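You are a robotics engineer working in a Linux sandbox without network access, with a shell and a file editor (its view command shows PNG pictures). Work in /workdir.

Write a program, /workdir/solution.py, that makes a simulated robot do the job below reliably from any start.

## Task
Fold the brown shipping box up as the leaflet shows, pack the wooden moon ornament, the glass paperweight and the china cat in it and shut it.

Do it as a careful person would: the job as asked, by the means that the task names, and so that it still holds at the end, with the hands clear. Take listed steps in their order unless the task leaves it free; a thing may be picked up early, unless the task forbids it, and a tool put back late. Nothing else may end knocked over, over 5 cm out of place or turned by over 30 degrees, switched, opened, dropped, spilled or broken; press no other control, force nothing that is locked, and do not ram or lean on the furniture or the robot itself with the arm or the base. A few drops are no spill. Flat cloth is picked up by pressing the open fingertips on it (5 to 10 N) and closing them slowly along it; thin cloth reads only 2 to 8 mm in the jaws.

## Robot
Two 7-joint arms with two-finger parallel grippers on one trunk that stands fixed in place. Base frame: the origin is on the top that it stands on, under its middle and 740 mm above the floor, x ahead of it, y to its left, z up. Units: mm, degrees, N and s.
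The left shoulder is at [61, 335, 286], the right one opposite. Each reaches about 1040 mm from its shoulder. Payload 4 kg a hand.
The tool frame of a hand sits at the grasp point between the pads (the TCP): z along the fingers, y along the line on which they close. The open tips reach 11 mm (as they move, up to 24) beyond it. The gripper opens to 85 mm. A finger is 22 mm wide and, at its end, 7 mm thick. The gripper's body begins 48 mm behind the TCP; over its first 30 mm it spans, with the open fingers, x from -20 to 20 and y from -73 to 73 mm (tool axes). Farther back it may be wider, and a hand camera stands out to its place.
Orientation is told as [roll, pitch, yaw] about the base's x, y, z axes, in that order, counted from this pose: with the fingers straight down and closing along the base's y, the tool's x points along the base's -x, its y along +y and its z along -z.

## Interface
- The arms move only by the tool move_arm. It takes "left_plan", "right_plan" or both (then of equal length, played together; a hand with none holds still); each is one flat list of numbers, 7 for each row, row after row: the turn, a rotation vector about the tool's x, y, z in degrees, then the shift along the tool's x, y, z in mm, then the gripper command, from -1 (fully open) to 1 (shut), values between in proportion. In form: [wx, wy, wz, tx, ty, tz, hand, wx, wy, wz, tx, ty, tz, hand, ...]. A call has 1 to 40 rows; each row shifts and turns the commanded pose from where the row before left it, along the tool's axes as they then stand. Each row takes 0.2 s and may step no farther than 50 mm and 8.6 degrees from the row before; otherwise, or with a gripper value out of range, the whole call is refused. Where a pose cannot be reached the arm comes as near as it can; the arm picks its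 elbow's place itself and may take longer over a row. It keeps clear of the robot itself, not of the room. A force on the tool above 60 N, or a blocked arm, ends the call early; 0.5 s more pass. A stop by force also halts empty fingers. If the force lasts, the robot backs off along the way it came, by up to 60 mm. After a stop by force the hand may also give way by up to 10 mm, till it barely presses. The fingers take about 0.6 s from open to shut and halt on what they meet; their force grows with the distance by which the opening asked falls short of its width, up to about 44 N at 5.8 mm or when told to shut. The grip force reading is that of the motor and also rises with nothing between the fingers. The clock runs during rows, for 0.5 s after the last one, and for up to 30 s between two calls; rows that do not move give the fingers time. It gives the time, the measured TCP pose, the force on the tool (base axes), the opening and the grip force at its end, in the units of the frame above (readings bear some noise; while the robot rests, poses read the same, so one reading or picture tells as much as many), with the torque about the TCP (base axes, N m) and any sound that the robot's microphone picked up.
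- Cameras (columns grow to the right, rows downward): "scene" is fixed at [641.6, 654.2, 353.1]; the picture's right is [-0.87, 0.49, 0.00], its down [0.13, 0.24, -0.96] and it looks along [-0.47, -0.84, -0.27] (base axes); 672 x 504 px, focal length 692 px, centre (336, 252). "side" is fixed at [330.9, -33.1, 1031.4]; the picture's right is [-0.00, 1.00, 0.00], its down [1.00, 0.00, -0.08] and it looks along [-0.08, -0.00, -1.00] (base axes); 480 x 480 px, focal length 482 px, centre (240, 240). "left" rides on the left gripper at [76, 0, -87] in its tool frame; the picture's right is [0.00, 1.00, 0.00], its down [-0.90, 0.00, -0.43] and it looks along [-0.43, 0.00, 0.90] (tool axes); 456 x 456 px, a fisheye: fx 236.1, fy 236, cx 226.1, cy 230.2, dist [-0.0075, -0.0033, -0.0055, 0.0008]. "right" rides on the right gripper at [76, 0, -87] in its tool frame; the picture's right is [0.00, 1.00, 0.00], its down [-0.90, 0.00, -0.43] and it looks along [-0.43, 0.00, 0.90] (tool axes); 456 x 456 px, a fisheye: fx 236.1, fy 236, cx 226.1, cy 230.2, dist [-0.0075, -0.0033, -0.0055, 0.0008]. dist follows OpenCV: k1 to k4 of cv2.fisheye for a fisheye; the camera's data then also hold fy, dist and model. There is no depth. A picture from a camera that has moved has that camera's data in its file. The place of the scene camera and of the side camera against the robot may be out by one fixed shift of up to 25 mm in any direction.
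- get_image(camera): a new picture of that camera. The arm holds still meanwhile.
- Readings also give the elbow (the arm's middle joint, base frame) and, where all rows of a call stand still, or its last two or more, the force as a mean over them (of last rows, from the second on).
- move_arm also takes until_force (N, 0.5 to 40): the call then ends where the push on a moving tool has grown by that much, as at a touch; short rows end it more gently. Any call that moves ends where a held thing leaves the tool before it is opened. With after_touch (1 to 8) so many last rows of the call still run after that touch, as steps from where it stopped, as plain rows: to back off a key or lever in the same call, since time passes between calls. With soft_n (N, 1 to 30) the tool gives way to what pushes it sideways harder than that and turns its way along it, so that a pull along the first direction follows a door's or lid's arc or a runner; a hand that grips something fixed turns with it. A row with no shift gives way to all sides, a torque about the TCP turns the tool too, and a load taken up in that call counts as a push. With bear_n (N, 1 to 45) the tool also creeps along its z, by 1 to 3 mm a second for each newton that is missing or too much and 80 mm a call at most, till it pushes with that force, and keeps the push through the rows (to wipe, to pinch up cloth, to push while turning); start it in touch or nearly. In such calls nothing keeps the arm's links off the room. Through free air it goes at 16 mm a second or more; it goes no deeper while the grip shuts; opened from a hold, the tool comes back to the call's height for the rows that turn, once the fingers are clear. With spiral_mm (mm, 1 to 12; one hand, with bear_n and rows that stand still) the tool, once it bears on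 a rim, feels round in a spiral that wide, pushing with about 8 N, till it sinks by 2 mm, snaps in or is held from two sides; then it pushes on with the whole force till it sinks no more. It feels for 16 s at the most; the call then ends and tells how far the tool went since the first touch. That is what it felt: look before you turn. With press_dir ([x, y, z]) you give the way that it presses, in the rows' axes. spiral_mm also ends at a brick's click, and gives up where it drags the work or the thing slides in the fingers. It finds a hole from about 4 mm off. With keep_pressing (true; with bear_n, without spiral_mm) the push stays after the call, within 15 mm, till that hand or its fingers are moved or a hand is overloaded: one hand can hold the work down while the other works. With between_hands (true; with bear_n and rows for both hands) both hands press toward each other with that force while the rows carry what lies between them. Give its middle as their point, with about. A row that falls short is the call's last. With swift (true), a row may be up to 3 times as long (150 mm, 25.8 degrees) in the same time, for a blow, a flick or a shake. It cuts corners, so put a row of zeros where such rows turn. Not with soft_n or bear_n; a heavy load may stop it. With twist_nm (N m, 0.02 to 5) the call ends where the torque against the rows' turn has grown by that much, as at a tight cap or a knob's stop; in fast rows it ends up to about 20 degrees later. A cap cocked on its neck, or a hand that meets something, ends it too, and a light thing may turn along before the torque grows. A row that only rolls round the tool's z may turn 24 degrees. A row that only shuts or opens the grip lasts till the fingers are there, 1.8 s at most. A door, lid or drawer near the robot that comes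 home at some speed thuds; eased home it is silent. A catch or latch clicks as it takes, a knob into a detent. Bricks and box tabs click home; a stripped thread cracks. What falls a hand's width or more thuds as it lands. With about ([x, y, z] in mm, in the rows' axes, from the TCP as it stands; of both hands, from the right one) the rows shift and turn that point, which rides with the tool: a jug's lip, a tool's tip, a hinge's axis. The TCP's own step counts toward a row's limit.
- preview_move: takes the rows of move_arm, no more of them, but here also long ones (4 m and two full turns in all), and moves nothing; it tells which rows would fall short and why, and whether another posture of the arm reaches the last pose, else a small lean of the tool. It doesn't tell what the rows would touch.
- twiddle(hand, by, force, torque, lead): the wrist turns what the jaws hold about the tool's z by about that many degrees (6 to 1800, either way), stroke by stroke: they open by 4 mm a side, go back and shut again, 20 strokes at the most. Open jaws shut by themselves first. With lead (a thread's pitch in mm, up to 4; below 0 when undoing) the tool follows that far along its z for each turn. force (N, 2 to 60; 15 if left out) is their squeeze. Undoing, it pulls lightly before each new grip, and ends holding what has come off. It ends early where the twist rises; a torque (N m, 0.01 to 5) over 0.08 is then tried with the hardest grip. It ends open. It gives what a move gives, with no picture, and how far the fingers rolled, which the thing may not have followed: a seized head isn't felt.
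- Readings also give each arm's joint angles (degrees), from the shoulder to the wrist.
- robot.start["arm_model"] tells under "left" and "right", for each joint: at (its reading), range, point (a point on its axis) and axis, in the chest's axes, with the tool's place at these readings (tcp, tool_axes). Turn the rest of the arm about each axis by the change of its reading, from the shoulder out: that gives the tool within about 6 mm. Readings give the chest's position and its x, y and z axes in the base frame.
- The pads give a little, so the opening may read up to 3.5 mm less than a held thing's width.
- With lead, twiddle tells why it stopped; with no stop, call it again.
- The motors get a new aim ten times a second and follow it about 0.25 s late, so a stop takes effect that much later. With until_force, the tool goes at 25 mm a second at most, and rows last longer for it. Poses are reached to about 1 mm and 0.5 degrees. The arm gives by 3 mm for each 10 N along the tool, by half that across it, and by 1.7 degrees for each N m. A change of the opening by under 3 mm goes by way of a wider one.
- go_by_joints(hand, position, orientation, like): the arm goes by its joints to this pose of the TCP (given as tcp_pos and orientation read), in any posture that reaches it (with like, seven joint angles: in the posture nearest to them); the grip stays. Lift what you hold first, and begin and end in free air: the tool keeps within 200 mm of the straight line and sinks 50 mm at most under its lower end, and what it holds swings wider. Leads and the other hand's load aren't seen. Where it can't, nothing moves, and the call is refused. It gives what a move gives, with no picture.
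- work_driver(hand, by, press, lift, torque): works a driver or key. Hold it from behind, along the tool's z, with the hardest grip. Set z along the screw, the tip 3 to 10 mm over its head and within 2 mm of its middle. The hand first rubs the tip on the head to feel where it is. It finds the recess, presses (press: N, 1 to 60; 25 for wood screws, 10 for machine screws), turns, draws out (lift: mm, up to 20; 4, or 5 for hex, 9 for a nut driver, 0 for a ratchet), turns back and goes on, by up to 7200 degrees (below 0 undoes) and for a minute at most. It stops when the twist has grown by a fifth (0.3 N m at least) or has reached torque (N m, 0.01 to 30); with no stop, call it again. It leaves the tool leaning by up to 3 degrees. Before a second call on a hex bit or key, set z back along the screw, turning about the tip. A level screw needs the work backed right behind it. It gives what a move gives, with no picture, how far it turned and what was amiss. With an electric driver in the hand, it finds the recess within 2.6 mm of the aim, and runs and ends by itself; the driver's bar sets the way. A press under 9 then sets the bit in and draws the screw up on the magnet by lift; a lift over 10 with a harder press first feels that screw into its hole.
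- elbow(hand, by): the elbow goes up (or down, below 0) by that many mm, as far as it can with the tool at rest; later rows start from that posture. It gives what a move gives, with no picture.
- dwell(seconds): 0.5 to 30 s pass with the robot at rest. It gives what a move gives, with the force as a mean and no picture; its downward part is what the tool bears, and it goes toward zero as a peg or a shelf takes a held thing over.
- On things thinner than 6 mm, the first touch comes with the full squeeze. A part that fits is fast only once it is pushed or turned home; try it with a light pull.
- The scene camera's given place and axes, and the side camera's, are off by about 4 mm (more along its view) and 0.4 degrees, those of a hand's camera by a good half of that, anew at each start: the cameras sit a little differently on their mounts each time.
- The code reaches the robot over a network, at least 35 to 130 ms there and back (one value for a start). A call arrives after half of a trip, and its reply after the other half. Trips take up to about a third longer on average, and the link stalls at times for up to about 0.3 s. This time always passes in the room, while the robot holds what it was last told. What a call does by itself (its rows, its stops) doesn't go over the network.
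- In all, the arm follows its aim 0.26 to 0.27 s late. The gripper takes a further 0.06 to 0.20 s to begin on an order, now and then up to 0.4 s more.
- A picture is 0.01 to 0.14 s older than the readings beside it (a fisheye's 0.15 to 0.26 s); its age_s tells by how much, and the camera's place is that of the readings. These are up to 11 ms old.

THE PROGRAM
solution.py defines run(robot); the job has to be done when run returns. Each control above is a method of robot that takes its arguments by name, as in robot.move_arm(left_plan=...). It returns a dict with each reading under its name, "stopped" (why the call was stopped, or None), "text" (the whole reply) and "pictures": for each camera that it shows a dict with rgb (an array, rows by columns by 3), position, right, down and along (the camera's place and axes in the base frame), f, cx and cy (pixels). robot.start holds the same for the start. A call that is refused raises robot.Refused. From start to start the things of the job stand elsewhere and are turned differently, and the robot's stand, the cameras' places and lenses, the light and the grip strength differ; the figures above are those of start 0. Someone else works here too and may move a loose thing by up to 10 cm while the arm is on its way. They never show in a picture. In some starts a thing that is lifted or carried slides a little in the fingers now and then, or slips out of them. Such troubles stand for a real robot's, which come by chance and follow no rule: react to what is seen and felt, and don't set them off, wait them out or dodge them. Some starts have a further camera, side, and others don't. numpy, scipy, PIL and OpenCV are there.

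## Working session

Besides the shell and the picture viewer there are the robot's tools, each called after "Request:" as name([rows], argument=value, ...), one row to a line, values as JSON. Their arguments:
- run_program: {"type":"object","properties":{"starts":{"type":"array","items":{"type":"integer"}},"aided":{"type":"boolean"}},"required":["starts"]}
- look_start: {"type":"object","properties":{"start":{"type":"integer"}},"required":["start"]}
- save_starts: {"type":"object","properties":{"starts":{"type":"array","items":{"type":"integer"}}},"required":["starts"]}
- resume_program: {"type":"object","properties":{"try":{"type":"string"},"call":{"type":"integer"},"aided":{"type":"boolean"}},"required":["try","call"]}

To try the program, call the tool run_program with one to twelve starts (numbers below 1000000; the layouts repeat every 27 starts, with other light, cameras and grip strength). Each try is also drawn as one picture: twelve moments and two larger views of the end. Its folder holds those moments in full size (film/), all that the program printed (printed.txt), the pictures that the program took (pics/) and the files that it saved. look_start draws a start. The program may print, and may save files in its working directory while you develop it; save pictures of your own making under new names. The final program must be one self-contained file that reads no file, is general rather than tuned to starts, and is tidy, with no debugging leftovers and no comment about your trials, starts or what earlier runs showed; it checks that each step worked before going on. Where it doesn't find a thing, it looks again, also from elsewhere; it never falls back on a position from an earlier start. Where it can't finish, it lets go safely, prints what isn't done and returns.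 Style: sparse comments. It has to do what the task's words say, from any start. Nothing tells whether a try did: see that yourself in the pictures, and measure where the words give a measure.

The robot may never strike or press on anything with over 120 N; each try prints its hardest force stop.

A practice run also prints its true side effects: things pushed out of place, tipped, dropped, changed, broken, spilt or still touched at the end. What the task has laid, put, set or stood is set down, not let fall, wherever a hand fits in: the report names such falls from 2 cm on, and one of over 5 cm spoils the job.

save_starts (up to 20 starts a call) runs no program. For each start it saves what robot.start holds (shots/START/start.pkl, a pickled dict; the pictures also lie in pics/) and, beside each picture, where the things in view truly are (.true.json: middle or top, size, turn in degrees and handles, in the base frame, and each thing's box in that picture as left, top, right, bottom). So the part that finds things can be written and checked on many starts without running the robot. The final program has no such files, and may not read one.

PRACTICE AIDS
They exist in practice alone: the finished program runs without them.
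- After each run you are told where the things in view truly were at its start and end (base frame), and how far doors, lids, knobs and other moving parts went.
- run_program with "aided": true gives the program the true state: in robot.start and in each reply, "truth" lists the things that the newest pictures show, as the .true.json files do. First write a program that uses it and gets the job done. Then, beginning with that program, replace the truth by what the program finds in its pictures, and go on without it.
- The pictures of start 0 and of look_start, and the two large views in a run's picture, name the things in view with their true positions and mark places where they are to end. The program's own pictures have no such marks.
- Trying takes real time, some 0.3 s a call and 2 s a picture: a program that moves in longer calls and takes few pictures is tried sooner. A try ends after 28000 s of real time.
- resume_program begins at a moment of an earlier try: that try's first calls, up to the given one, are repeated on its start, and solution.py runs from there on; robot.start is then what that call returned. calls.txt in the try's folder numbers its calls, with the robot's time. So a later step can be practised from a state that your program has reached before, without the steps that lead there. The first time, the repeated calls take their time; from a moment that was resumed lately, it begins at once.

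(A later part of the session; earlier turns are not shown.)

Request:
run_program(starts=[549,550,551,552,553,554,555,556,557,558,559,560])

```text
start 549: the program ran to its end; ended at 941 s after 682 calls; force stops 0; side effects: none; picture: runs/094_start549/film.png
truly, at the start (base frame, mm): brown shipping box middle [189.0, 147.0, 2.0], turned -19.0 degrees; wooden moon ornament middle [40.0, 613.0, 14.0], turned 53.0 degrees; brown shipping box inside top [189.0, 148.0, 3.0], turned -19.0 degrees; glass paperweight middle [227.0, 727.0, 16.0], turned -92.0 degrees; china cat middle [152.0, 585.0, 14.0], turned -78.0 degrees; wide tower middle [105.0, 820.0, 47.0], turned 90.0 degrees; tall tower middle [25.0, 895.0, 39.0], turned 90.0 degrees; short tower middle [105.0, 895.0, 28.0], turned 90.0 degrees; model tree middle [185.0, 820.0, 22.0], turned 90.0 degrees; large dome middle [185.0, 895.0, 30.0], turned 90.0 degrees; large dome middle [185.0, 970.0, 30.0], turned 90.0 degrees; leaflet middle [-174.0, 960.0, 133.0], turned 90.0 degrees; small dome middle [265.0, 895.0, 26.0], turned 90.0 degrees; brown shipping box right side middle [304.0, 107.0, 2.0], turned to 0.0 degrees (shut 90.0, open 0.0); brown shipping box right front ear middle [271.0, 11.0, 2.0], turned to -0.0 degrees (shut 90.0, open 0.0); small dome middle [265.0, 970.0, 26.0], turned 90.0 degrees
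truly, at the end (base frame, mm): brown shipping box middle [255.0, 104.0, 2.0], turned -173.0 degrees; wooden moon ornament middle [307.0, 127.0, 17.0], turned -83.0 degrees; brown shipping box inside top [255.0, 102.0, 3.0], turned -173.0 degrees; glass paperweight middle [198.0, 114.0, 19.0], turned -73.0 degrees; china cat middle [253.0, 73.0, 17.0], turned 174.0 degrees; brown shipping box wall top middle [247.0, 177.0, 47.0], turned to 89.9 degrees (shut 90.0, open 0.0); brown shipping box lid middle [256.0, 99.0, 43.0], turned to 92.3 degrees (shut 90.0, open 0.0); brown shipping box left front ear middle [317.0, 185.0, 24.0], turned to 89.6 degrees (shut 90.0, open 0.0); brown shipping box left lid wing middle [350.0, 112.0, 26.0], turned to 87.6 degrees (shut 90.0, open 0.0); brown shipping box left side middle [354.0, 115.0, 24.0], turned to 89.9 degrees (shut 90.0, open 0.0); brown shipping box inner wall middle [247.0, 173.0, 24.0], turned to 89.2 degrees (shut 90.0, open 0.0); brown shipping box front wall middle [246.0, 180.0, 24.0], turned to 89.3 degrees (shut 90.0, open 0.0); brown shipping box lid flap middle [248.0, 166.0, 22.0], turned to 97.9 degrees (shut 90.0, open 0.0); brown shipping box left back ear middle [337.0, 39.0, 24.0], turned to 90.0 degrees (shut 90.0, open 0.0); brown shipping box right front ear middle [177.0, 168.0, 24.0], turned to 89.6 degrees (shut 90.0, open 0.0); brown shipping box back wall middle [264.0, 28.0, 24.0], turned to 90.5 degrees (shut 90.0, open 0.0)
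truly, parts that move: brown shipping box right side turns from 90 (shut) to 0 (open) degrees: 0 at the start, 0 to 152.2 on the way, 89.7 at the end; brown shipping box right front ear turns from 90 (shut) to 0 (open) degrees: -0 at the start, -50.9 to 152.7 on the way, 89.6 at the end; brown shipping box right back ear turns from 90 (shut) to 0 (open) degrees: 0 at the start, -50.8 to 150.6 on the way, 90 at the end; brown shipping box lid flap turns from 90 (shut) to 0 (open) degrees: 0 at the start, 0 to 172 on the way, 97.9 at the end; brown shipping box lid turns from 90 (shut) to 0 (open) degrees: 0 at the start, -0.8 to 92.3 on the way, 92.3 at the end; brown shipping box left lid wing turns from 90 (shut) to 0 (open) degrees: 0 at the start, 0 to 107.7 on the way, 87.6 at the end; brown shipping box right lid wing turns from 90 (shut) to 0 (open) degrees: 0 at the start, 0 to 90.6 on the way, 87.6 at the end; brown shipping box back wall turns from 90 (shut) to 0 (open) degrees: -0 at the start, -0.6 to 90.6 on the way, 90.5 at the end
The box is folded, packed and shut.

start 550: the program ran to its end; ended at 1351 s after 947 calls; force stops 0; side effects: none; picture: runs/094_start550/film.png
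truly, at the start (base frame, mm): brown shipping box middle [60.0, -170.0, 2.0], turned -166.0 degrees; wooden moon ornament middle [203.0, -507.0, 14.0], turned 47.0 degrees; brown shipping box inside top [60.0, -171.0, 3.0], turned -166.0 degrees; glass paperweight middle [90.0, -595.0, 16.0], turned 66.0 degrees; china cat middle [-12.0, -582.0, 14.0], turned 134.0 degrees; leaflet middle [389.0, -129.0, 133.0], turned -77.0 degrees; brown shipping box left side middle [178.0, -141.0, 2.0], turned to 0.0 degrees (shut 90.0, open 0.0); brown shipping box left front ear middle [154.0, -42.0, 2.0], turned to -0.0 degrees (shut 90.0, open 0.0); leaflet middle [424.0, -910.0, 133.0], turned -90.0 degrees; brown shipping box left back ear middle [201.0, -237.0, 2.0], turned to 0.0 degrees (shut 90.0, open 0.0); tall tower middle [225.0, -845.0, 39.0], turned -90.0 degrees; wide tower middle [145.0, -770.0, 47.0], turned -90.0 degrees; brown shipping box left lid wing middle [215.0, -334.0, 2.0], turned to 0.0 degrees (shut 90.0, open 0.0); brown shipping box front wall middle [36.0, -73.0, 2.0], turned to -0.0 degrees (shut 90.0, open 0.0); brown shipping box wall top middle [30.0, -48.0, 2.0], turned to -0.0 degrees (shut 90.0, open 0.0); brown shipping box inner wall middle [24.0, -23.0, 2.0], turned to 0.0 degrees (shut 90.0, open 0.0)
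truly, at the end (base frame, mm): brown shipping box middle [261.0, 245.0, 2.0], turned -167.0 degrees; wooden moon ornament middle [305.0, 276.0, 17.0], turned -77.0 degrees; brown shipping box inside top [261.0, 244.0, 3.0], turned -167.0 degrees; glass paperweight middle [207.0, 251.0, 19.0], turned -119.0 degrees; china cat middle [267.0, 216.0, 17.0], turned 87.0 degrees; leaflet middle [389.0, -129.0, 133.0], turned -77.0 degrees; brown shipping box lid middle [262.0, 241.0, 45.0], turned to 90.8 degrees (shut 90.0, open 0.0); brown shipping box left back ear middle [349.0, 191.0, 24.0], turned to 90.0 degrees (shut 90.0, open 0.0); brown shipping box back wall middle [278.0, 171.0, 24.0], turned to 90.5 degrees (shut 90.0, open 0.0); brown shipping box left lid wing middle [354.0, 265.0, 28.0], turned to 87.6 degrees (shut 90.0, open 0.0); brown shipping box left side middle [357.0, 268.0, 24.0], turned to 89.7 degrees (shut 90.0, open 0.0); brown shipping box wall top middle [244.0, 317.0, 47.0], turned to 88.1 degrees (shut 90.0, open 0.0); brown shipping box right back ear middle [206.0, 157.0, 24.0], turned to 90.0 degrees (shut 90.0, open 0.0); brown shipping box lid flap middle [246.0, 308.0, 25.0], turned to 97.3 degrees (shut 90.0, open 0.0); brown shipping box right lid wing middle [168.0, 221.0, 28.0], turned to 87.5 degrees (shut 90.0, open 0.0); brown shipping box left front ear middle [312.0, 333.0, 24.0], turned to 89.6 degrees (shut 90.0, open 0.0)
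truly, parts that move: brown shipping box left side turns from 90 (shut) to 0 (open) degrees: 0 at the start, 0 to 152.3 on the way, 89.7 at the end; brown shipping box left front ear turns from 90 (shut) to 0 (open) degrees: -0 at the start, -50.9 to 161.5 on the way, 89.6 at the end; brown shipping box left back ear turns from 90 (shut) to 0 (open) degrees: 0 at the start, -50.8 to 147.1 on the way, 90 at the end; brown shipping box left lid wing turns from 90 (shut) to 0 (open) degrees: 0 at the start, 0 to 107.1 on the way, 87.6 at the end; brown shipping box front wall turns from 90 (shut) to 0 (open) degrees: -0 at the start, -0 to 90.8 on the way, 89.3 at the end; brown shipping box wall top turns from 90 (shut) to 0 (open) degrees: -0 at the start, -0 to 98 on the way, 88.1 at the end; brown shipping box inner wall turns from 90 (shut) to 0 (open) degrees: 0 at the start, 0 to 109.5 on the way, 91 at the end; brown shipping box back wall turns from 90 (shut) to 0 (open) degrees: -0 at the start, -0.3 to 90.6 on the way, 90.5 at the end
The box is folded, packed and shut.

start 551: the program ran to its end; ended at 1552 s after 1215 calls; force stops 0; side effects: none; picture: runs/094_start551/film.png
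truly, at the start (base frame, mm): brown shipping box middle [145.0, 152.0, 2.0], turned 9.0 degrees; wooden moon ornament middle [3.0, 560.0, 14.0], turned 106.0 degrees; brown shipping box inside top [144.0, 154.0, 3.0], turned 9.0 degrees; glass paperweight middle [175.0, 494.0, 16.0], turned -104.0 degrees; china cat middle [152.0, 636.0, 14.0], turned 42.0 degrees; wide tower middle [5.0, 820.0, 47.0], turned 90.0 degrees; model tree middle [85.0, 820.0, 22.0], turned 90.0 degrees; large dome middle [85.0, 895.0, 30.0], turned 90.0 degrees; short tower middle [5.0, 895.0, 28.0], turned 90.0 degrees; brown shipping box right front ear middle [280.0, 70.0, 2.0], turned to -0.0 degrees (shut 90.0, open 0.0); small dome middle [165.0, 895.0, 26.0], turned 90.0 degrees; tall tower middle [-75.0, 895.0, 39.0], turned 90.0 degrees; brown shipping box right side middle [265.0, 171.0, 2.0], turned to 0.0 degrees (shut 90.0, open 0.0); large dome middle [85.0, 970.0, 30.0], turned 90.0 degrees; small dome middle [165.0, 970.0, 26.0], turned 90.0 degrees; brown shipping box right back ear middle [250.0, 269.0, 2.0], turned to 0.0 degrees (shut 90.0, open 0.0)
truly, at the end (base frame, mm): brown shipping box middle [127.0, -142.0, 2.0], turned 169.0 degrees; wooden moon ornament middle [185.0, -136.0, 17.0], turned 169.0 degrees; brown shipping box inside top [126.0, -144.0, 3.0], turned 169.0 degrees; glass paperweight middle [74.0, -115.0, 19.0], turned -173.0 degrees; china cat middle [121.0, -171.0, 17.0], turned -18.0 degrees; brown shipping box left lid wing middle [219.0, -164.0, 26.0], turned to 87.8 degrees (shut 90.0, open 0.0); brown shipping box left side middle [223.0, -161.0, 24.0], turned to 91.3 degrees (shut 90.0, open 0.0); brown shipping box left front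 ear middle [209.0, -83.0, 23.0], turned to 89.6 degrees (shut 90.0, open 0.0); brown shipping box left back ear middle [185.0, -228.0, 23.0], turned to 89.5 degrees (shut 90.0, open 0.0); brown shipping box lid middle [125.0, -149.0, 43.0], turned to 94.8 degrees (shut 90.0, open 0.0); brown shipping box wall top middle [140.0, -70.0, 47.0], turned to 81.9 degrees (shut 90.0, open 0.0); brown shipping box inner wall middle [140.0, -74.0, 25.0], turned to 97.1 degrees (shut 90.0, open 0.0); brown shipping box lid flap middle [138.0, -82.0, 22.0], turned to 96.2 degrees (shut 90.0, open 0.0); brown shipping box front wall middle [141.0, -67.0, 24.0], turned to 89.4 degrees (shut 90.0, open 0.0); brown shipping box back wall middle [112.0, -218.0, 24.0], turned to 87.9 degrees (shut 90.0, open 0.0); brown shipping box right front ear middle [71.0, -57.0, 24.0], turned to 89.6 degrees (shut 90.0, open 0.0)
truly, parts that move: brown shipping box right front ear turns from 90 (shut) to 0 (open) degrees: -0 at the start, -38.5 to 163.6 on the way, 89.6 at the end; brown shipping box right side turns from 90 (shut) to 0 (open) degrees: 0 at the start, 0 to 149.1 on the way, 89.6 at the end; brown shipping box right back ear turns from 90 (shut) to 0 (open) degrees: 0 at the start, -38.4 to 150.2 on the way, 89.2 at the end; brown shipping box right lid wing turns from 90 (shut) to 0 (open) degrees: 0 at the start, 0 to 108.1 on the way, 87.6 at the end; brown shipping box lid flap turns from 90 (shut) to 0 (open) degrees: 0 at the start, 0 to 172 on the way, 96.2 at the end; brown shipping box lid turns from 90 (shut) to 0 (open) degrees: 0 at the start, -0.8 to 94.8 on the way, 94.8 at the end; brown shipping box back wall turns from 90 (shut) to 0 (open) degrees: -0 at the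 start, -0.7 to 90.6 on the way, 87.9 at the end; brown shipping box inner wall turns from 90 (shut) to 0 (open) degrees: 0 at the start, 0 to 109.5 on the way, 97.1 at the end
While packing the glass paperweight: it was moved.
Looking again, as the box is not where it was.
Looking again, as the box was moved.
The box is folded, packed and shut.

start 552: the program ran to its end; ended at 1052 s after 740 calls; force stops 0; side effects: none; picture: runs/094_start552/film.png
truly, at the start (base frame, mm): brown shipping box middle [106.0, -154.0, 2.0], turned 179.0 degrees; wooden moon ornament middle [296.0, -585.0, 14.0], turned 103.0 degrees; brown shipping box inside top [106.0, -156.0, 3.0], turned 179.0 degrees; glass paperweight middle [135.0, -581.0, 16.0], turned -175.0 degrees; china cat middle [49.0, -558.0, 14.0], turned -64.0 degrees; leaflet middle [391.0, -297.0, 133.0], turned -94.0 degrees; brown shipping box left lid wing middle [216.0, -351.0, 2.0], turned to 0.0 degrees (shut 90.0, open 0.0); brown shipping box left front ear middle [229.0, -53.0, 2.0], turned to -0.0 degrees (shut 90.0, open 0.0); brown shipping box left side middle [228.0, -155.0, 2.0], turned to 0.0 degrees (shut 90.0, open 0.0); brown shipping box lid flap middle [104.0, -437.0, 2.0], turned to 0.0 degrees (shut 90.0, open 0.0)
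truly, at the end (base frame, mm): brown shipping box middle [354.0, 101.0, 2.0], turned 74.0 degrees; wooden moon ornament middle [354.0, 48.0, 17.0], turned -16.0 degrees; brown shipping box inside top [352.0, 101.0, 3.0], turned 74.0 degrees; glass paperweight middle [385.0, 147.0, 19.0], turned 72.0 degrees; china cat middle [322.0, 111.0, 17.0], turned -116.0 degrees; leaflet middle [391.0, -297.0, 133.0], turned -94.0 degrees; brown shipping box lid middle [350.0, 102.0, 44.0], turned to 91.3 degrees (shut 90.0, open 0.0); brown shipping box right lid wing middle [379.0, 193.0, 27.0], turned to 87.6 degrees (shut 90.0, open 0.0); brown shipping box right back ear middle [305.0, 192.0, 24.0], turned to 90.0 degrees (shut 90.0, open 0.0); brown shipping box wall top middle [425.0, 80.0, 47.0], turned to 85.9 degrees (shut 90.0, open 0.0); brown shipping box right side middle [382.0, 196.0, 24.0], turned to 89.8 degrees (shut 90.0, open 0.0); brown shipping box back wall middle [281.0, 123.0, 24.0], turned to 90.5 degrees (shut 90.0, open 0.0); brown shipping box right front ear middle [444.0, 148.0, 24.0], turned to 89.6 degrees (shut 90.0, open 0.0); brown shipping box lid flap middle [414.0, 83.0, 24.0], turned to 100.8 degrees (shut 90.0, open 0.0); brown shipping box inner wall middle [421.0, 81.0, 25.0], turned to 93.1 degrees (shut 90.0, open 0.0); brown shipping box front wall middle [428.0, 79.0, 24.0], turned to 89.4 degrees (shut 90.0, open 0.0)
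truly, parts that move: brown shipping box left lid wing turns from 90 (shut) to 0 (open) degrees: 0 at the start, 0 to 91.4 on the way, 87.6 at the end; brown shipping box left front ear turns from 90 (shut) to 0 (open) degrees: -0 at the start, -55 to 151.3 on the way, 89.6 at the end; brown shipping box left side turns from 90 (shut) to 0 (open) degrees: 0 at the start, 0 to 153.5 on the way, 89.8 at the end; brown shipping box lid flap turns from 90 (shut) to 0 (open) degrees: 0 at the start, 0 to 172 on the way, 100.8 at the end; brown shipping box left back ear turns from 90 (shut) to 0 (open) degrees: 0 at the start, -54.9 to 157.2 on the way, 90 at the end; brown shipping box lid turns from 90 (shut) to 0 (open) degrees: 0 at the start, -0.8 to 91.3 on the way, 91.3 at the end; brown shipping box back wall turns from 90 (shut) to 0 (open) degrees: -0 at the start, -0.3 to 90.6 on the way, 90.5 at the end; brown shipping box front wall turns from 90 (shut) to 0 (open) degrees: -0 at the start, -0 to 90.6 on the way, 89.4 at the end
The box is folded, packed and shut.

start 553: the program ran to its end; ended at 933 s after 622 calls; force stops 0; side effects: none; picture: runs/094_start553/film.png
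truly, at the start (base frame, mm): brown shipping box middle [225.0, -194.0, 2.0], turned -10.0 degrees; wooden moon ornament middle [220.0, 197.0, 14.0], turned -29.0 degrees; brown shipping box inside top [225.0, -193.0, 3.0], turned -10.0 degrees; glass paperweight middle [215.0, 316.0, 16.0], turned 15.0 degrees; china cat middle [309.0, 184.0, 14.0], turned 172.0 degrees; brown shipping box right lid wing middle [368.0, -20.0, 2.0], turned to 0.0 degrees (shut 90.0, open 0.0); brown shipping box right back ear middle [361.0, -117.0, 2.0], turned to 0.0 degrees (shut 90.0, open 0.0); brown shipping box lid middle [257.0, -4.0, 2.0], turned to -0.0 degrees (shut 90.0, open 0.0); brown shipping box lid flap middle [272.0, 85.0, 2.0], turned to 0.0 degrees (shut 90.0, open 0.0); brown shipping box right side middle [345.0, -215.0, 2.0], turned to 0.0 degrees (shut 90.0, open 0.0); brown shipping box back wall middle [241.0, -96.0, 2.0], turned to -0.0 degrees (shut 90.0, open 0.0); small dome middle [265.0, 495.0, 26.0], turned 90.0 degrees; brown shipping box left lid wing middle [148.0, 18.0, 2.0], turned to 0.0 degrees (shut 90.0, open 0.0); brown shipping box right front ear middle [328.0, -315.0, 2.0], turned to -0.0 degrees (shut 90.0, open 0.0); small dome middle [265.0, 570.0, 26.0], turned 90.0 degrees; brown shipping box left back ear middle [122.0, -77.0, 2.0], turned to 0.0 degrees (shut 90.0, open 0.0)
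truly, at the end (base frame, mm): brown shipping box middle [289.0, -37.0, 2.0], turned -177.0 degrees; wooden moon ornament middle [345.0, -19.0, 17.0], turned -178.0 degrees; brown shipping box inside top [289.0, -38.0, 3.0], turned -177.0 degrees; glass paperweight middle [231.0, -25.0, 19.0], turned 93.0 degrees; china cat middle [288.0, -71.0, 17.0], turned 176.0 degrees; brown shipping box back wall middle [292.0, -113.0, 24.0], turned to 90.2 degrees (shut 90.0, open 0.0); brown shipping box left back ear middle [366.0, -107.0, 24.0], turned to 89.7 degrees (shut 90.0, open 0.0); brown shipping box wall top middle [285.0, 37.0, 47.0], turned to 91.0 degrees (shut 90.0, open 0.0); brown shipping box lid middle [289.0, -42.0, 43.0], turned to 92.6 degrees (shut 90.0, open 0.0); brown shipping box right back ear middle [219.0, -113.0, 24.0], turned to 89.7 degrees (shut 90.0, open 0.0); brown shipping box left front ear middle [356.0, 40.0, 24.0], turned to 89.6 degrees (shut 90.0, open 0.0); brown shipping box front wall middle [285.0, 40.0, 24.0], turned to 89.4 degrees (shut 90.0, open 0.0); brown shipping box left lid wing middle [384.0, -35.0, 26.0], turned to 87.6 degrees (shut 90.0, open 0.0); brown shipping box inner wall middle [286.0, 33.0, 24.0], turned to 88.1 degrees (shut 90.0, open 0.0); brown shipping box left side middle [388.0, -32.0, 24.0], turned to 89.7 degrees (shut 90.0, open 0.0); brown shipping box lid flap middle [286.0, 26.0, 22.0], turned to 98.7 degrees (shut 90.0, open 0.0)
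truly, parts that move: brown shipping box right lid wing turns from 90 (shut) to 0 (open) degrees: 0 at the start, 0 to 108.6 on the way, 87.7 at the end; brown shipping box right back ear turns from 90 (shut) to 0 (open) degrees: 0 at the start, -55.2 to 151.3 on the way, 89.7 at the end; brown shipping box lid turns from 90 (shut) to 0 (open) degrees: -0 at the start, -0.7 to 92.6 on the way, 92.6 at the end; brown shipping box lid flap turns from 90 (shut) to 0 (open) degrees: 0 at the start, -0.1 to 167.9 on the way, 98.7 at the end; brown shipping box right side turns from 90 (shut) to 0 (open) degrees: 0 at the start, 0 to 153.5 on the way, 90.1 at the end; brown shipping box back wall turns from 90 (shut) to 0 (open) degrees: -0 at the start, -0.3 to 90.6 on the way, 90.2 at the end; brown shipping box left lid wing turns from 90 (shut) to 0 (open) degrees: 0 at the start, 0 to 97 on the way, 87.6 at the end; brown shipping box right front ear turns from 90 (shut) to 0 (open) degrees: -0 at the start, -55.3 to 153.3 on the way, 89.6 at the end
The box is folded, packed and shut.

start 554: the program ran to its end; ended at 870 s after 593 calls; force stops 0; side effects: none; picture: runs/094_start554/film.png
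truly, at the start (base frame, mm): brown shipping box middle [300.0, -214.0, 2.0], turned -3.0 degrees; wooden moon ornament middle [219.0, 183.0, 14.0], turned 18.0 degrees; brown shipping box inside top [300.0, -212.0, 3.0], turned -3.0 degrees; glass paperweight middle [37.0, 156.0, 16.0], turned -104.0 degrees; china cat middle [266.0, 364.0, 14.0], turned 180.0 degrees; brown shipping box right side middle [422.0, -220.0, 2.0], turned to 0.0 degrees (shut 90.0, open 0.0); brown shipping box right back ear middle [427.0, -122.0, 2.0], turned to 0.0 degrees (shut 90.0, open 0.0); brown shipping box right front ear middle [416.0, -322.0, 2.0], turned to -0.0 degrees (shut 90.0, open 0.0); brown shipping box right lid wing middle [422.0, -24.0, 2.0], turned to 0.0 degrees (shut 90.0, open 0.0); brown shipping box lid flap middle [315.0, 68.0, 2.0], turned to 0.0 degrees (shut 90.0, open 0.0); brown shipping box back wall middle [305.0, -115.0, 2.0], turned to -0.0 degrees (shut 90.0, open 0.0); brown shipping box front wall middle [295.0, -313.0, 2.0], turned to -0.0 degrees (shut 90.0, open 0.0); brown shipping box wall top middle [294.0, -339.0, 2.0], turned to -0.0 degrees (shut 90.0, open 0.0); brown shipping box lid middle [310.0, -21.0, 2.0], turned to 0.0 degrees (shut 90.0, open 0.0); brown shipping box inner wall middle [293.0, -364.0, 2.0], turned to 0.0 degrees (shut 90.0, open 0.0); brown shipping box left lid wing middle [199.0, -13.0, 2.0], turned to 0.0 degrees (shut 90.0, open 0.0)
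truly, at the end (base frame, mm): brown shipping box middle [321.0, -252.0, 2.0], turned -5.0 degrees; wooden moon ornament middle [266.0, -264.0, 17.0], turned -5.0 degrees; brown shipping box inside top [321.0, -250.0, 3.0], turned -5.0 degrees; glass paperweight middle [379.0, -273.0, 19.0], turned -117.0 degrees; brown shipping box lid middle [322.0, -247.0, 43.0], turned to 92.4 degrees (shut 90.0, open 0.0); brown shipping box back wall middle [328.0, -176.0, 24.0], turned to 90.4 degrees (shut 90.0, open 0.0); brown shipping box right back ear middle [401.0, -186.0, 24.0], turned to 91.1 degrees (shut 90.0, open 0.0); brown shipping box left back ear middle [254.0, -173.0, 24.0], turned to 91.3 degrees (shut 90.0, open 0.0); brown shipping box wall top middle [315.0, -325.0, 47.0], turned to 86.2 degrees (shut 90.0, open 0.0); brown shipping box right lid wing middle [416.0, -258.0, 26.0], turned to 87.6 degrees (shut 90.0, open 0.0); brown shipping box left lid wing middle [227.0, -241.0, 26.0], turned to 87.6 degrees (shut 90.0, open 0.0); brown shipping box right side middle [420.0, -261.0, 24.0], turned to 89.5 degrees (shut 90.0, open 0.0); brown shipping box left side middle [222.0, -243.0, 24.0], turned to 89.5 degrees (shut 90.0, open 0.0); brown shipping box inner wall middle [315.0, -321.0, 25.0], turned to 92.8 degrees (shut 90.0, open 0.0); brown shipping box lid flap middle [316.0, -315.0, 22.0], turned to 97.6 degrees (shut 90.0, open 0.0); brown shipping box front wall middle [314.0, -328.0, 24.0], turned to 89.4 degrees (shut 90.0, open 0.0)
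truly, parts that move: brown shipping box right side turns from 90 (shut) to 0 (open) degrees: 0 at the start, 0 to 149.7 on the way, 89.5 at the end; brown shipping box right back ear turns from 90 (shut) to 0 (open) degrees: 0 at the start, -40.7 to 148.7 on the way, 91.1 at the end; brown shipping box right front ear turns from 90 (shut) to 0 (open) degrees: -0 at the start, -40.8 to 157.5 on the way, 89.6 at the end; brown shipping box right lid wing turns from 90 (shut) to 0 (open) degrees: 0 at the start, 0 to 106.8 on the way, 87.6 at the end; brown shipping box lid flap turns from 90 (shut) to 0 (open) degrees: 0 at the start, 0 to 170.8 on the way, 97.6 at the end; brown shipping box back wall turns from 90 (shut) to 0 (open) degrees: -0 at the start, -0.6 to 90.6 on the way, 90.4 at the end; brown shipping box front wall turns from 90 (shut) to 0 (open) degrees: -0 at the start, -0 to 90.7 on the way, 89.4 at the end; brown shipping box wall top turns from 90 (shut) to 0 (open) degrees: -0 at the start, -0.2 to 93.4 on the way, 86.2 at the end
The box is folded, packed and shut.

start 555: the program ran to its end; ended at 1110 s after 763 calls; force stops 0; side effects: none; picture: runs/094_start555/film.png
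truly, at the start (base frame, mm): brown shipping box middle [164.0, 118.0, 2.0], turned 173.0 degrees; wooden moon ornament middle [-3.0, -199.0, 14.0], turned -25.0 degrees; brown shipping box inside top [164.0, 116.0, 3.0], turned 173.0 degrees; glass paperweight middle [205.0, -239.0, 16.0], turned 160.0 degrees; china cat middle [154.0, -369.0, 14.0], turned 79.0 degrees; leaflet middle [497.0, 61.0, 133.0], turned -98.0 degrees; brown shipping box left back ear middle [273.0, 5.0, 2.0], turned to 0.0 degrees (shut 90.0, open 0.0); brown shipping box left lid wing middle [251.0, -90.0, 2.0], turned to 0.0 degrees (shut 90.0, open 0.0); leaflet middle [474.0, -660.0, 133.0], turned -90.0 degrees; brown shipping box left side middle [285.0, 103.0, 2.0], turned to 0.0 degrees (shut 90.0, open 0.0); tall tower middle [275.0, -595.0, 39.0], turned -90.0 degrees; brown shipping box back wall middle [152.0, 19.0, 2.0], turned to -0.0 degrees (shut 90.0, open 0.0); brown shipping box lid middle [141.0, -74.0, 2.0], turned to 0.0 degrees (shut 90.0, open 0.0); wide tower middle [195.0, -520.0, 47.0], turned -90.0 degrees; short tower middle [195.0, -595.0, 28.0], turned -90.0 degrees; brown shipping box lid flap middle [130.0, -163.0, 2.0], turned to 0.0 degrees (shut 90.0, open 0.0)
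truly, at the end (base frame, mm): brown shipping box middle [222.0, -163.0, 2.0], turned -48.0 degrees; wooden moon ornament middle [170.0, -130.0, 17.0], turned -48.0 degrees; brown shipping box inside top [223.0, -162.0, 3.0], turned -48.0 degrees; glass paperweight middle [249.0, -217.0, 19.0], turned 52.0 degrees; brown shipping box lid middle [225.0, -160.0, 43.0], turned to 92.5 degrees (shut 90.0, open 0.0); leaflet middle [497.0, 61.0, 133.0], turned -98.0 degrees; brown shipping box right lid wing middle [288.0, -232.0, 26.0], turned to 87.6 degrees (shut 90.0, open 0.0); brown shipping box back wall middle [278.0, -112.0, 24.0], turned to 90.0 degrees (shut 90.0, open 0.0); brown shipping box right side middle [288.0, -236.0, 24.0], turned to 89.8 degrees (shut 90.0, open 0.0); brown shipping box wall top middle [167.0, -213.0, 46.0], turned to 91.6 degrees (shut 90.0, open 0.0); brown shipping box right front ear middle [215.0, -265.0, 24.0], turned to 89.6 degrees (shut 90.0, open 0.0); brown shipping box left back ear middle [227.0, -59.0, 24.0], turned to 89.6 degrees (shut 90.0, open 0.0); brown shipping box lid flap middle [176.0, -205.0, 23.0], turned to 101.3 degrees (shut 90.0, open 0.0); brown shipping box inner wall middle [170.0, -210.0, 24.0], turned to 87.5 degrees (shut 90.0, open 0.0); brown shipping box front wall middle [165.0, -215.0, 24.0], turned to 89.4 degrees (shut 90.0, open 0.0); brown shipping box left lid wing middle [160.0, -91.0, 26.0], turned to 87.6 degrees (shut 90.0, open 0.0)
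truly, parts that move: brown shipping box left back ear turns from 90 (shut) to 0 (open) degrees: 0 at the start, -59 to 148.6 on the way, 89.6 at the end; brown shipping box left lid wing turns from 90 (shut) to 0 (open) degrees: 0 at the start, 0 to 95.3 on the way, 87.6 at the end; brown shipping box left side turns from 90 (shut) to 0 (open) degrees: 0 at the start, 0 to 154.6 on the way, 89.8 at the end; brown shipping box back wall turns from 90 (shut) to 0 (open) degrees: -0 at the start, -0.4 to 90.6 on the way, 90 at the end; brown shipping box lid turns from 90 (shut) to 0 (open) degrees: 0 at the start, -0.7 to 92.5 on the way, 92.5 at the end; brown shipping box lid flap turns from 90 (shut) to 0 (open) degrees: 0 at the start, 0 to 171.4 on the way, 101.3 at the end; brown shipping box left front ear turns from 90 (shut) to 0 (open) degrees: -0 at the start, -59 to 151.3 on the way, 89.6 at the end; brown shipping box front wall turns from 90 (shut) to 0 (open) degrees: -0 at the start, -0 to 90.7 on the way, 89.4 at the end
The box is folded, packed and shut.

start 556: the program ran to its end; ended at 950 s after 649 calls; force stops 0; side effects: none; picture: runs/094_start556/film.png
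truly, at the start (base frame, mm): brown shipping box middle [197.0, 134.0, 2.0], turned 154.0 degrees; wooden moon ornament middle [302.0, -107.0, 14.0], turned -56.0 degrees; brown shipping box inside top [196.0, 132.0, 3.0], turned 154.0 degrees; glass paperweight middle [150.0, -320.0, 16.0], turned -74.0 degrees; china cat middle [188.0, -210.0, 14.0], turned -128.0 degrees; leaflet middle [494.0, -15.0, 133.0], turned -87.0 degrees; brown shipping box left front ear middle [350.0, 173.0, 2.0], turned to -0.0 degrees (shut 90.0, open 0.0); brown shipping box left side middle [307.0, 81.0, 2.0], turned to 0.0 degrees (shut 90.0, open 0.0); wide tower middle [195.0, -520.0, 47.0], turned -90.0 degrees; leaflet middle [474.0, -660.0, 133.0], turned -90.0 degrees; tall tower middle [275.0, -595.0, 39.0], turned -90.0 degrees; brown shipping box left lid wing middle [213.0, -92.0, 2.0], turned to 0.0 degrees (shut 90.0, open 0.0); brown shipping box left back ear middle [264.0, -8.0, 2.0], turned to 0.0 degrees (shut 90.0, open 0.0); short tower middle [195.0, -595.0, 28.0], turned -90.0 degrees; brown shipping box front wall middle [240.0, 223.0, 2.0], turned to -0.0 degrees (shut 90.0, open 0.0); brown shipping box wall top middle [251.0, 246.0, 2.0], turned to -0.0 degrees (shut 90.0, open 0.0)
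truly, at the end (base frame, mm): brown shipping box middle [263.0, 288.0, 2.0], turned -155.0 degrees; wooden moon ornament middle [308.0, 326.0, 17.0], turned -156.0 degrees; brown shipping box inside top [263.0, 286.0, 3.0], turned -155.0 degrees; glass paperweight middle [208.0, 280.0, 19.0], turned -63.0 degrees; china cat middle [276.0, 259.0, 17.0], turned -170.0 degrees; brown shipping box back wall middle [295.0, 219.0, 24.0], turned to 90.0 degrees (shut 90.0, open 0.0); brown shipping box lid middle [265.0, 283.0, 43.0], turned to 92.8 degrees (shut 90.0, open 0.0); brown shipping box left back ear middle [360.0, 253.0, 24.0], turned to 89.6 degrees (shut 90.0, open 0.0); brown shipping box right back ear middle [227.0, 190.0, 24.0], turned to 89.6 degrees (shut 90.0, open 0.0); leaflet middle [494.0, -15.0, 133.0], turned -87.0 degrees; brown shipping box left lid wing middle [350.0, 325.0, 26.0], turned to 87.6 degrees (shut 90.0, open 0.0); brown shipping box left side middle [352.0, 330.0, 24.0], turned to 89.6 degrees (shut 90.0, open 0.0); brown shipping box right lid wing middle [178.0, 245.0, 26.0], turned to 87.6 degrees (shut 90.0, open 0.0); brown shipping box wall top middle [232.0, 355.0, 47.0], turned to 88.6 degrees (shut 90.0, open 0.0); brown shipping box right side middle [173.0, 246.0, 24.0], turned to 89.5 degrees (shut 90.0, open 0.0); brown shipping box lid flap middle [236.0, 345.0, 22.0], turned to 97.8 degrees (shut 90.0, open 0.0)
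truly, parts that move: brown shipping box left front ear turns from 90 (shut) to 0 (open) degrees: -0 at the start, -50.5 to 153.5 on the way, 89.6 at the end; brown shipping box left side turns from 90 (shut) to 0 (open) degrees: 0 at the start, 0 to 152.3 on the way, 89.6 at the end; brown shipping box left lid wing turns from 90 (shut) to 0 (open) degrees: 0 at the start, 0 to 104.9 on the way, 87.6 at the end; brown shipping box left back ear turns from 90 (shut) to 0 (open) degrees: 0 at the start, -50.4 to 157.2 on the way, 89.6 at the end; brown shipping box front wall turns from 90 (shut) to 0 (open) degrees: -0 at the start, -0 to 90.7 on the way, 89.3 at the end; brown shipping box wall top turns from 90 (shut) to 0 (open) degrees: -0 at the start, -0.1 to 94.1 on the way, 88.6 at the end; brown shipping box inner wall turns from 90 (shut) to 0 (open) degrees: 0 at the start, 0 to 108.8 on the way, 90.5 at the end; brown shipping box right front ear turns from 90 (shut) to 0 (open) degrees: -0 at the start, -54.4 to 146.7 on the way, 89.6 at the end
The box is folded, packed and shut.

start 557: the program ran to its end; ended at 875 s after 611 calls; force stops 0; side effects: none; picture: runs/094_start557/film.png
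truly, at the start (base frame, mm): brown shipping box middle [184.0, 147.0, 2.0], turned -10.0 degrees; wooden moon ornament middle [158.0, 597.0, 14.0], turned -8.0 degrees; brown shipping box inside top [184.0, 149.0, 3.0], turned -10.0 degrees; glass paperweight middle [352.0, 532.0, 16.0], turned -74.0 degrees; china cat middle [261.0, 494.0, 14.0], turned 14.0 degrees; brown shipping box right front ear middle [286.0, 26.0, 2.0], turned to -0.0 degrees (shut 90.0, open 0.0); brown shipping box right side middle [304.0, 127.0, 2.0], turned to 0.0 degrees (shut 90.0, open 0.0); brown shipping box front wall middle [167.0, 50.0, 2.0], turned to -0.0 degrees (shut 90.0, open 0.0); brown shipping box right back ear middle [321.0, 224.0, 2.0], turned to 0.0 degrees (shut 90.0, open 0.0); brown shipping box wall top middle [163.0, 24.0, 2.0], turned to -0.0 degrees (shut 90.0, open 0.0); brown shipping box inner wall middle [158.0, -1.0, 2.0], turned to 0.0 degrees (shut 90.0, open 0.0); model tree middle [235.0, 770.0, 22.0], turned 90.0 degrees; small dome middle [315.0, 845.0, 26.0], turned 90.0 degrees; brown shipping box back wall middle [201.0, 245.0, 2.0], turned to -0.0 degrees (shut 90.0, open 0.0); brown shipping box lid flap middle [232.0, 426.0, 2.0], turned to 0.0 degrees (shut 90.0, open 0.0); wide tower middle [155.0, 770.0, 47.0], turned 90.0 degrees
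truly, at the end (base frame, mm): brown shipping box middle [270.0, 48.0, 2.0], turned 8.0 degrees; wooden moon ornament middle [221.0, 25.0, 17.0], turned 8.0 degrees; brown shipping box inside top [270.0, 50.0, 3.0], turned 8.0 degrees; glass paperweight middle [327.0, 39.0, 19.0], turned -68.0 degrees; china cat middle [264.0, 78.0, 17.0], turned 3.0 degrees; brown shipping box right back ear middle [333.0, 132.0, 24.0], turned to 89.6 degrees (shut 90.0, open 0.0); brown shipping box lid middle [270.0, 53.0, 43.0], turned to 92.9 degrees (shut 90.0, open 0.0); brown shipping box back wall middle [259.0, 124.0, 24.0], turned to 90.0 degrees (shut 90.0, open 0.0); brown shipping box wall top middle [281.0, -24.0, 47.0], turned to 90.8 degrees (shut 90.0, open 0.0); brown shipping box right lid wing middle [364.0, 65.0, 26.0], turned to 87.6 degrees (shut 90.0, open 0.0); brown shipping box right side middle [368.0, 63.0, 24.0], turned to 89.8 degrees (shut 90.0, open 0.0); brown shipping box front wall middle [281.0, -28.0, 24.0], turned to 89.4 degrees (shut 90.0, open 0.0); brown shipping box inner wall middle [280.0, -21.0, 24.0], turned to 88.3 degrees (shut 90.0, open 0.0); brown shipping box right front ear middle [351.0, -14.0, 24.0], turned to 89.6 degrees (shut 90.0, open 0.0); brown shipping box left back ear middle [187.0, 110.0, 24.0], turned to 89.6 degrees (shut 90.0, open 0.0); brown shipping box lid flap middle [279.0, -13.0, 22.0], turned to 98.8 degrees (shut 90.0, open 0.0)
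truly, parts that move: brown shipping box right front ear turns from 90 (shut) to 0 (open) degrees: -0 at the start, -56.3 to 150.7 on the way, 89.6 at the end; brown shipping box right side turns from 90 (shut) to 0 (open) degrees: 0 at the start, 0 to 153.8 on the way, 89.8 at the end; brown shipping box front wall turns from 90 (shut) to 0 (open) degrees: -0 at the start, -0.2 to 90.7 on the way, 89.4 at the end; brown shipping box right back ear turns from 90 (shut) to 0 (open) degrees: 0 at the start, -56.2 to 151.4 on the way, 89.6 at the end; brown shipping box wall top turns from 90 (shut) to 0 (open) degrees: -0 at the start, -0.2 to 97.1 on the way, 90.8 at the end; brown shipping box inner wall turns from 90 (shut) to 0 (open) degrees: 0 at the start, 0 to 109.4 on the way, 88.3 at the end; brown shipping box back wall turns from 90 (shut) to 0 (open) degrees: -0 at the start, -0.9 to 90.6 on the way, 90 at the end; brown shipping box lid flap turns from 90 (shut) to 0 (open) degrees: 0 at the start, 0 to 172 on the way, 98.8 at the end
The box is folded, packed and shut.

start 558: the program ran to its end; ended at 1152 s after 824 calls; force stops 2, the hardest at 60 N; side effects: none; picture: runs/094_start558/film.png
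truly, at the start (base frame, mm): brown shipping box middle [62.0, -164.0, 2.0], turned 167.0 degrees; wooden moon ornament middle [134.0, -651.0, 14.0], turned 138.0 degrees; brown shipping box inside top [62.0, -166.0, 3.0], turned 167.0 degrees; glass paperweight middle [126.0, -532.0, 16.0], turned 1.0 degrees; china cat middle [44.0, -567.0, 14.0], turned -66.0 degrees; model tree middle [115.0, -820.0, 22.0], turned -90.0 degrees; wide tower middle [195.0, -820.0, 47.0], turned -90.0 degrees; large dome middle [115.0, -895.0, 30.0], turned -90.0 degrees; small dome middle [35.0, -895.0, 26.0], turned -90.0 degrees; leaflet middle [467.0, -196.0, 133.0], turned -97.0 degrees; short tower middle [195.0, -895.0, 28.0], turned -90.0 degrees; large dome middle [115.0, -970.0, 30.0], turned -90.0 degrees; small dome middle [35.0, -970.0, 26.0], turned -90.0 degrees; tall tower middle [275.0, -895.0, 39.0], turned -90.0 degrees
truly, at the end (base frame, mm): brown shipping box middle [258.0, 107.0, 2.0], turned -164.0 degrees; wooden moon ornament middle [308.0, 142.0, 17.0], turned 106.0 degrees; brown shipping box inside top [258.0, 106.0, 3.0], turned -164.0 degrees; glass paperweight middle [203.0, 111.0, 19.0], turned 47.0 degrees; china cat middle [266.0, 79.0, 17.0], turned 9.0 degrees; leaflet middle [467.0, -196.0, 133.0], turned -97.0 degrees; brown shipping box wall top middle [237.0, 178.0, 47.0], turned to 88.8 degrees (shut 90.0, open 0.0); brown shipping box lid middle [259.0, 103.0, 43.0], turned to 92.0 degrees (shut 90.0, open 0.0); brown shipping box left lid wing middle [350.0, 131.0, 26.0], turned to 87.6 degrees (shut 90.0, open 0.0); brown shipping box left front ear middle [305.0, 198.0, 24.0], turned to 89.6 degrees (shut 90.0, open 0.0);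 brown shipping box left side middle [353.0, 135.0, 24.0], turned to 89.7 degrees (shut 90.0, open 0.0); brown shipping box inner wall middle [238.0, 174.0, 25.0], turned to 90.3 degrees (shut 90.0, open 0.0); brown shipping box front wall middle [236.0, 181.0, 24.0], turned to 89.3 degrees (shut 90.0, open 0.0); brown shipping box lid flap middle [240.0, 168.0, 22.0], turned to 98.1 degrees (shut 90.0, open 0.0); brown shipping box left back ear middle [349.0, 58.0, 24.0], turned to 89.9 degrees (shut 90.0, open 0.0); brown shipping box back wall middle [279.0, 34.0, 24.0], turned to 90.5 degrees (shut 90.0, open 0.0)
truly, parts that move: brown shipping box left lid wing turns from 90 (shut) to 0 (open) degrees: 0 at the start, 0 to 111.4 on the way, 87.6 at the end; brown shipping box left back ear turns from 90 (shut) to 0 (open) degrees: 0 at the start, -56.8 to 152.8 on the way, 89.9 at the end; brown shipping box lid flap turns from 90 (shut) to 0 (open) degrees: 0 at the start, 0 to 170.3 on the way, 98.1 at the end; brown shipping box lid turns from 90 (shut) to 0 (open) degrees: -0 at the start, -0.7 to 92 on the way, 92 at the end; brown shipping box left side turns from 90 (shut) to 0 (open) degrees: 0 at the start, 0 to 154 on the way, 89.7 at the end; brown shipping box back wall turns from 90 (shut) to 0 (open) degrees: -0 at the start, -1 to 90.6 on the way, 90.5 at the end; brown shipping box left front ear turns from 90 (shut) to 0 (open) degrees: -0 at the start, -56.8 to 153.1 on the way, 89.6 at the end; brown shipping box front wall turns from 90 (shut) to 0 (open) degrees: -0 at the start, -0 to 90.8 on the way, 89.3 at the end
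While folding the left side up: stopped in row 3 (right hand): the force on the tool passed its limit at 60 N (the readings are from after the stop); the commanded pose is now the measured one.
While folding the right side up: stopped in row 3 (left hand): the force on the tool passed its limit at 60 N (the readings are from after the stop); the commanded pose is now the measured one.
The box is folded, packed and shut.

start 559: the program ran to its end; ended at 1125 s after 833 calls; force stops 0; side effects: none; picture: runs/094_start559/film.png
truly, at the start (base frame, mm): brown shipping box middle [107.0, -170.0, 2.0], turned 167.0 degrees; wooden moon ornament middle [119.0, -602.0, 14.0], turned 57.0 degrees; brown shipping box inside top [107.0, -172.0, 3.0], turned 167.0 degrees; glass paperweight middle [28.0, -689.0, 16.0], turned -34.0 degrees; china cat middle [231.0, -551.0, 14.0], turned -31.0 degrees; leaflet middle [403.0, -212.0, 133.0], turned -93.0 degrees; leaflet middle [474.0, -960.0, 133.0], turned -90.0 degrees; wide tower middle [195.0, -820.0, 47.0], turned -90.0 degrees; brown shipping box left front ear middle [248.0, -97.0, 2.0], turned to -0.0 degrees (shut 90.0, open 0.0); tall tower middle [275.0, -895.0, 39.0], turned -90.0 degrees; brown shipping box left side middle [226.0, -196.0, 2.0], turned to 0.0 degrees (shut 90.0, open 0.0)
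truly, at the end (base frame, mm): brown shipping box middle [355.0, 173.0, 2.0], turned 65.0 degrees; wooden moon ornament middle [347.0, 118.0, 17.0], turned -115.0 degrees; brown shipping box inside top [353.0, 174.0, 3.0], turned 65.0 degrees; glass paperweight middle [395.0, 216.0, 19.0], turned -125.0 degrees; china cat middle [322.0, 189.0, 17.0], turned -33.0 degrees; leaflet middle [403.0, -212.0, 133.0], turned -93.0 degrees; brown shipping box lid middle [350.0, 175.0, 43.0], turned to 92.5 degrees (shut 90.0, open 0.0); brown shipping box wall top middle [421.0, 142.0, 47.0], turned to 87.7 degrees (shut 90.0, open 0.0); brown shipping box back wall middle [285.0, 205.0, 24.0], turned to 90.3 degrees (shut 90.0, open 0.0); brown shipping box left lid wing middle [312.0, 88.0, 26.0], turned to 87.6 degrees (shut 90.0, open 0.0); brown shipping box left back ear middle [257.0, 137.0, 24.0], turned to 89.8 degrees (shut 90.0, open 0.0); brown shipping box inner wall middle [418.0, 144.0, 25.0], turned to 91.4 degrees (shut 90.0, open 0.0); brown shipping box left side middle [313.0, 83.0, 24.0], turned to 89.6 degrees (shut 90.0, open 0.0); brown shipping box lid flap middle [412.0, 146.0, 22.0], turned to 97.6 degrees (shut 90.0, open 0.0); brown shipping box front wall middle [424.0, 141.0, 24.0], turned to 89.3 degrees (shut 90.0, open 0.0); brown shipping box right back ear middle [319.0, 271.0, 24.0], turned to 89.8 degrees (shut 90.0, open 0.0)
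truly, parts that move: brown shipping box left front ear turns from 90 (shut) to 0 (open) degrees: -0 at the start, -52.2 to 150.7 on the way, 89.6 at the end; brown shipping box left side turns from 90 (shut) to 0 (open) degrees: 0 at the start, 0 to 152.7 on the way, 89.6 at the end; brown shipping box left back ear turns from 90 (shut) to 0 (open) degrees: 0 at the start, -52.2 to 159 on the way, 89.8 at the end; brown shipping box left lid wing turns from 90 (shut) to 0 (open) degrees: 0 at the start, 0 to 92.4 on the way, 87.6 at the end; brown shipping box front wall turns from 90 (shut) to 0 (open) degrees: -0 at the start, -0 to 90.7 on the way, 89.3 at the end; brown shipping box wall top turns from 90 (shut) to 0 (open) degrees: -0 at the start, -0.2 to 97.4 on the way, 87.7 at the end; brown shipping box inner wall turns from 90 (shut) to 0 (open) degrees: 0 at the start, 0 to 108.9 on the way, 91.4 at the end; brown shipping box back wall turns from 90 (shut) to 0 (open) degrees: -0 at the start, -0.4 to 90.3 on the way, 90.3 at the end
The box is folded, packed and shut.

start 560: the program ran to its end; ended at 1197 s after 812 calls; force stops 0; side effects: none; picture: runs/094_start560/film.png
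truly, at the start (base frame, mm): brown shipping box middle [57.0, 163.0, 2.0], turned -176.0 degrees; wooden moon ornament middle [94.0, -236.0, 14.0], turned 22.0 degrees; brown shipping box inside top [57.0, 162.0, 3.0], turned -176.0 degrees; glass paperweight middle [225.0, -214.0, 16.0], turned -108.0 degrees; china cat middle [1.0, -201.0, 14.0], turned 54.0 degrees; leaflet middle [432.0, 99.0, 133.0], turned -80.0 degrees; leaflet middle [474.0, -660.0, 133.0], turned -90.0 degrees; brown shipping box left lid wing middle [181.0, -26.0, 2.0], turned to 0.0 degrees (shut 90.0, open 0.0); brown shipping box left back ear middle [185.0, 72.0, 2.0], turned to 0.0 degrees (shut 90.0, open 0.0); tall tower middle [275.0, -595.0, 39.0], turned -90.0 degrees; wide tower middle [195.0, -520.0, 47.0], turned -90.0 degrees; brown shipping box left side middle [179.0, 171.0, 2.0], turned to 0.0 degrees (shut 90.0, open 0.0); short tower middle [195.0, -595.0, 28.0], turned -90.0 degrees; brown shipping box lid middle [69.0, -30.0, 2.0], turned to 0.0 degrees (shut 90.0, open 0.0); brown shipping box lid flap middle [75.0, -119.0, 2.0], turned to 0.0 degrees (shut 90.0, open 0.0); brown shipping box back wall middle [63.0, 64.0, 2.0], turned to -0.0 degrees (shut 90.0, open 0.0)
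truly, at the end (base frame, mm): brown shipping box middle [225.0, -136.0, 2.0], turned -52.0 degrees; wooden moon ornament middle [180.0, -102.0, 17.0], turned -53.0 degrees; brown shipping box inside top [227.0, -135.0, 3.0], turned -52.0 degrees; glass paperweight middle [248.0, -190.0, 19.0], turned 13.0 degrees; china cat middle [256.0, -112.0, 17.0], turned -135.0 degrees; leaflet middle [432.0, 99.0, 133.0], turned -80.0 degrees; brown shipping box lid middle [229.0, -133.0, 43.0], turned to 92.3 degrees (shut 90.0, open 0.0); brown shipping box right back ear middle [328.0, -149.0, 24.0], turned to 89.8 degrees (shut 90.0, open 0.0); brown shipping box right lid wing middle [286.0, -210.0, 26.0], turned to 87.6 degrees (shut 90.0, open 0.0); brown shipping box right side middle [286.0, -214.0, 24.0], turned to 89.8 degrees (shut 90.0, open 0.0); brown shipping box back wall middle [286.0, -89.0, 24.0], turned to 90.4 degrees (shut 90.0, open 0.0); brown shipping box wall top middle [167.0, -182.0, 47.0], turned to 86.6 degrees (shut 90.0, open 0.0); brown shipping box right front ear middle [211.0, -237.0, 24.0], turned to 89.6 degrees (shut 90.0, open 0.0); brown shipping box inner wall middle [170.0, -179.0, 25.0], turned to 92.4 degrees (shut 90.0, open 0.0); brown shipping box lid flap middle [176.0, -175.0, 22.0], turned to 99.8 degrees (shut 90.0, open 0.0); brown shipping box front wall middle [165.0, -184.0, 24.0], turned to 89.4 degrees (shut 90.0, open 0.0)
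truly, parts that move: brown shipping box left lid wing turns from 90 (shut) to 0 (open) degrees: 0 at the start, 0 to 105.3 on the way, 87.6 at the end; brown shipping box left back ear turns from 90 (shut) to 0 (open) degrees: 0 at the start, -58.7 to 153.3 on the way, 89.8 at the end; brown shipping box left side turns from 90 (shut) to 0 (open) degrees: 0 at the start, 0 to 154.5 on the way, 89.8 at the end; brown shipping box lid turns from 90 (shut) to 0 (open) degrees: 0 at the start, -0.9 to 92.3 on the way, 92.3 at the end; brown shipping box lid flap turns from 90 (shut) to 0 (open) degrees: 0 at the start, 0 to 172 on the way, 99.8 at the end; brown shipping box back wall turns from 90 (shut) to 0 (open) degrees: -0 at the start, -0.5 to 90.6 on the way, 90.4 at the end; brown shipping box left front ear turns from 90 (shut) to 0 (open) degrees: -0 at the start, -58.7 to 148.3 on the way, 89.6 at the end; brown shipping box right side turns from 90 (shut) to 0 (open) degrees: 0 at the start, 0 to 154.4 on the way, 89.8 at the end
The box is folded, packed and shut.
```

```bash
cd /workdir && cmp solution.py dev/clean_v3.py && echo same && ls runs/094_start554 runs/094_start555 && wc -l solution.py
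```

```text
same
runs/094_start554:
calls.txt
film
film.png
pics
printed.txt
solution.py

runs/094_start555:
calls.txt
film
film.png
pics
printed.txt
solution.py
2381 solution.py
```

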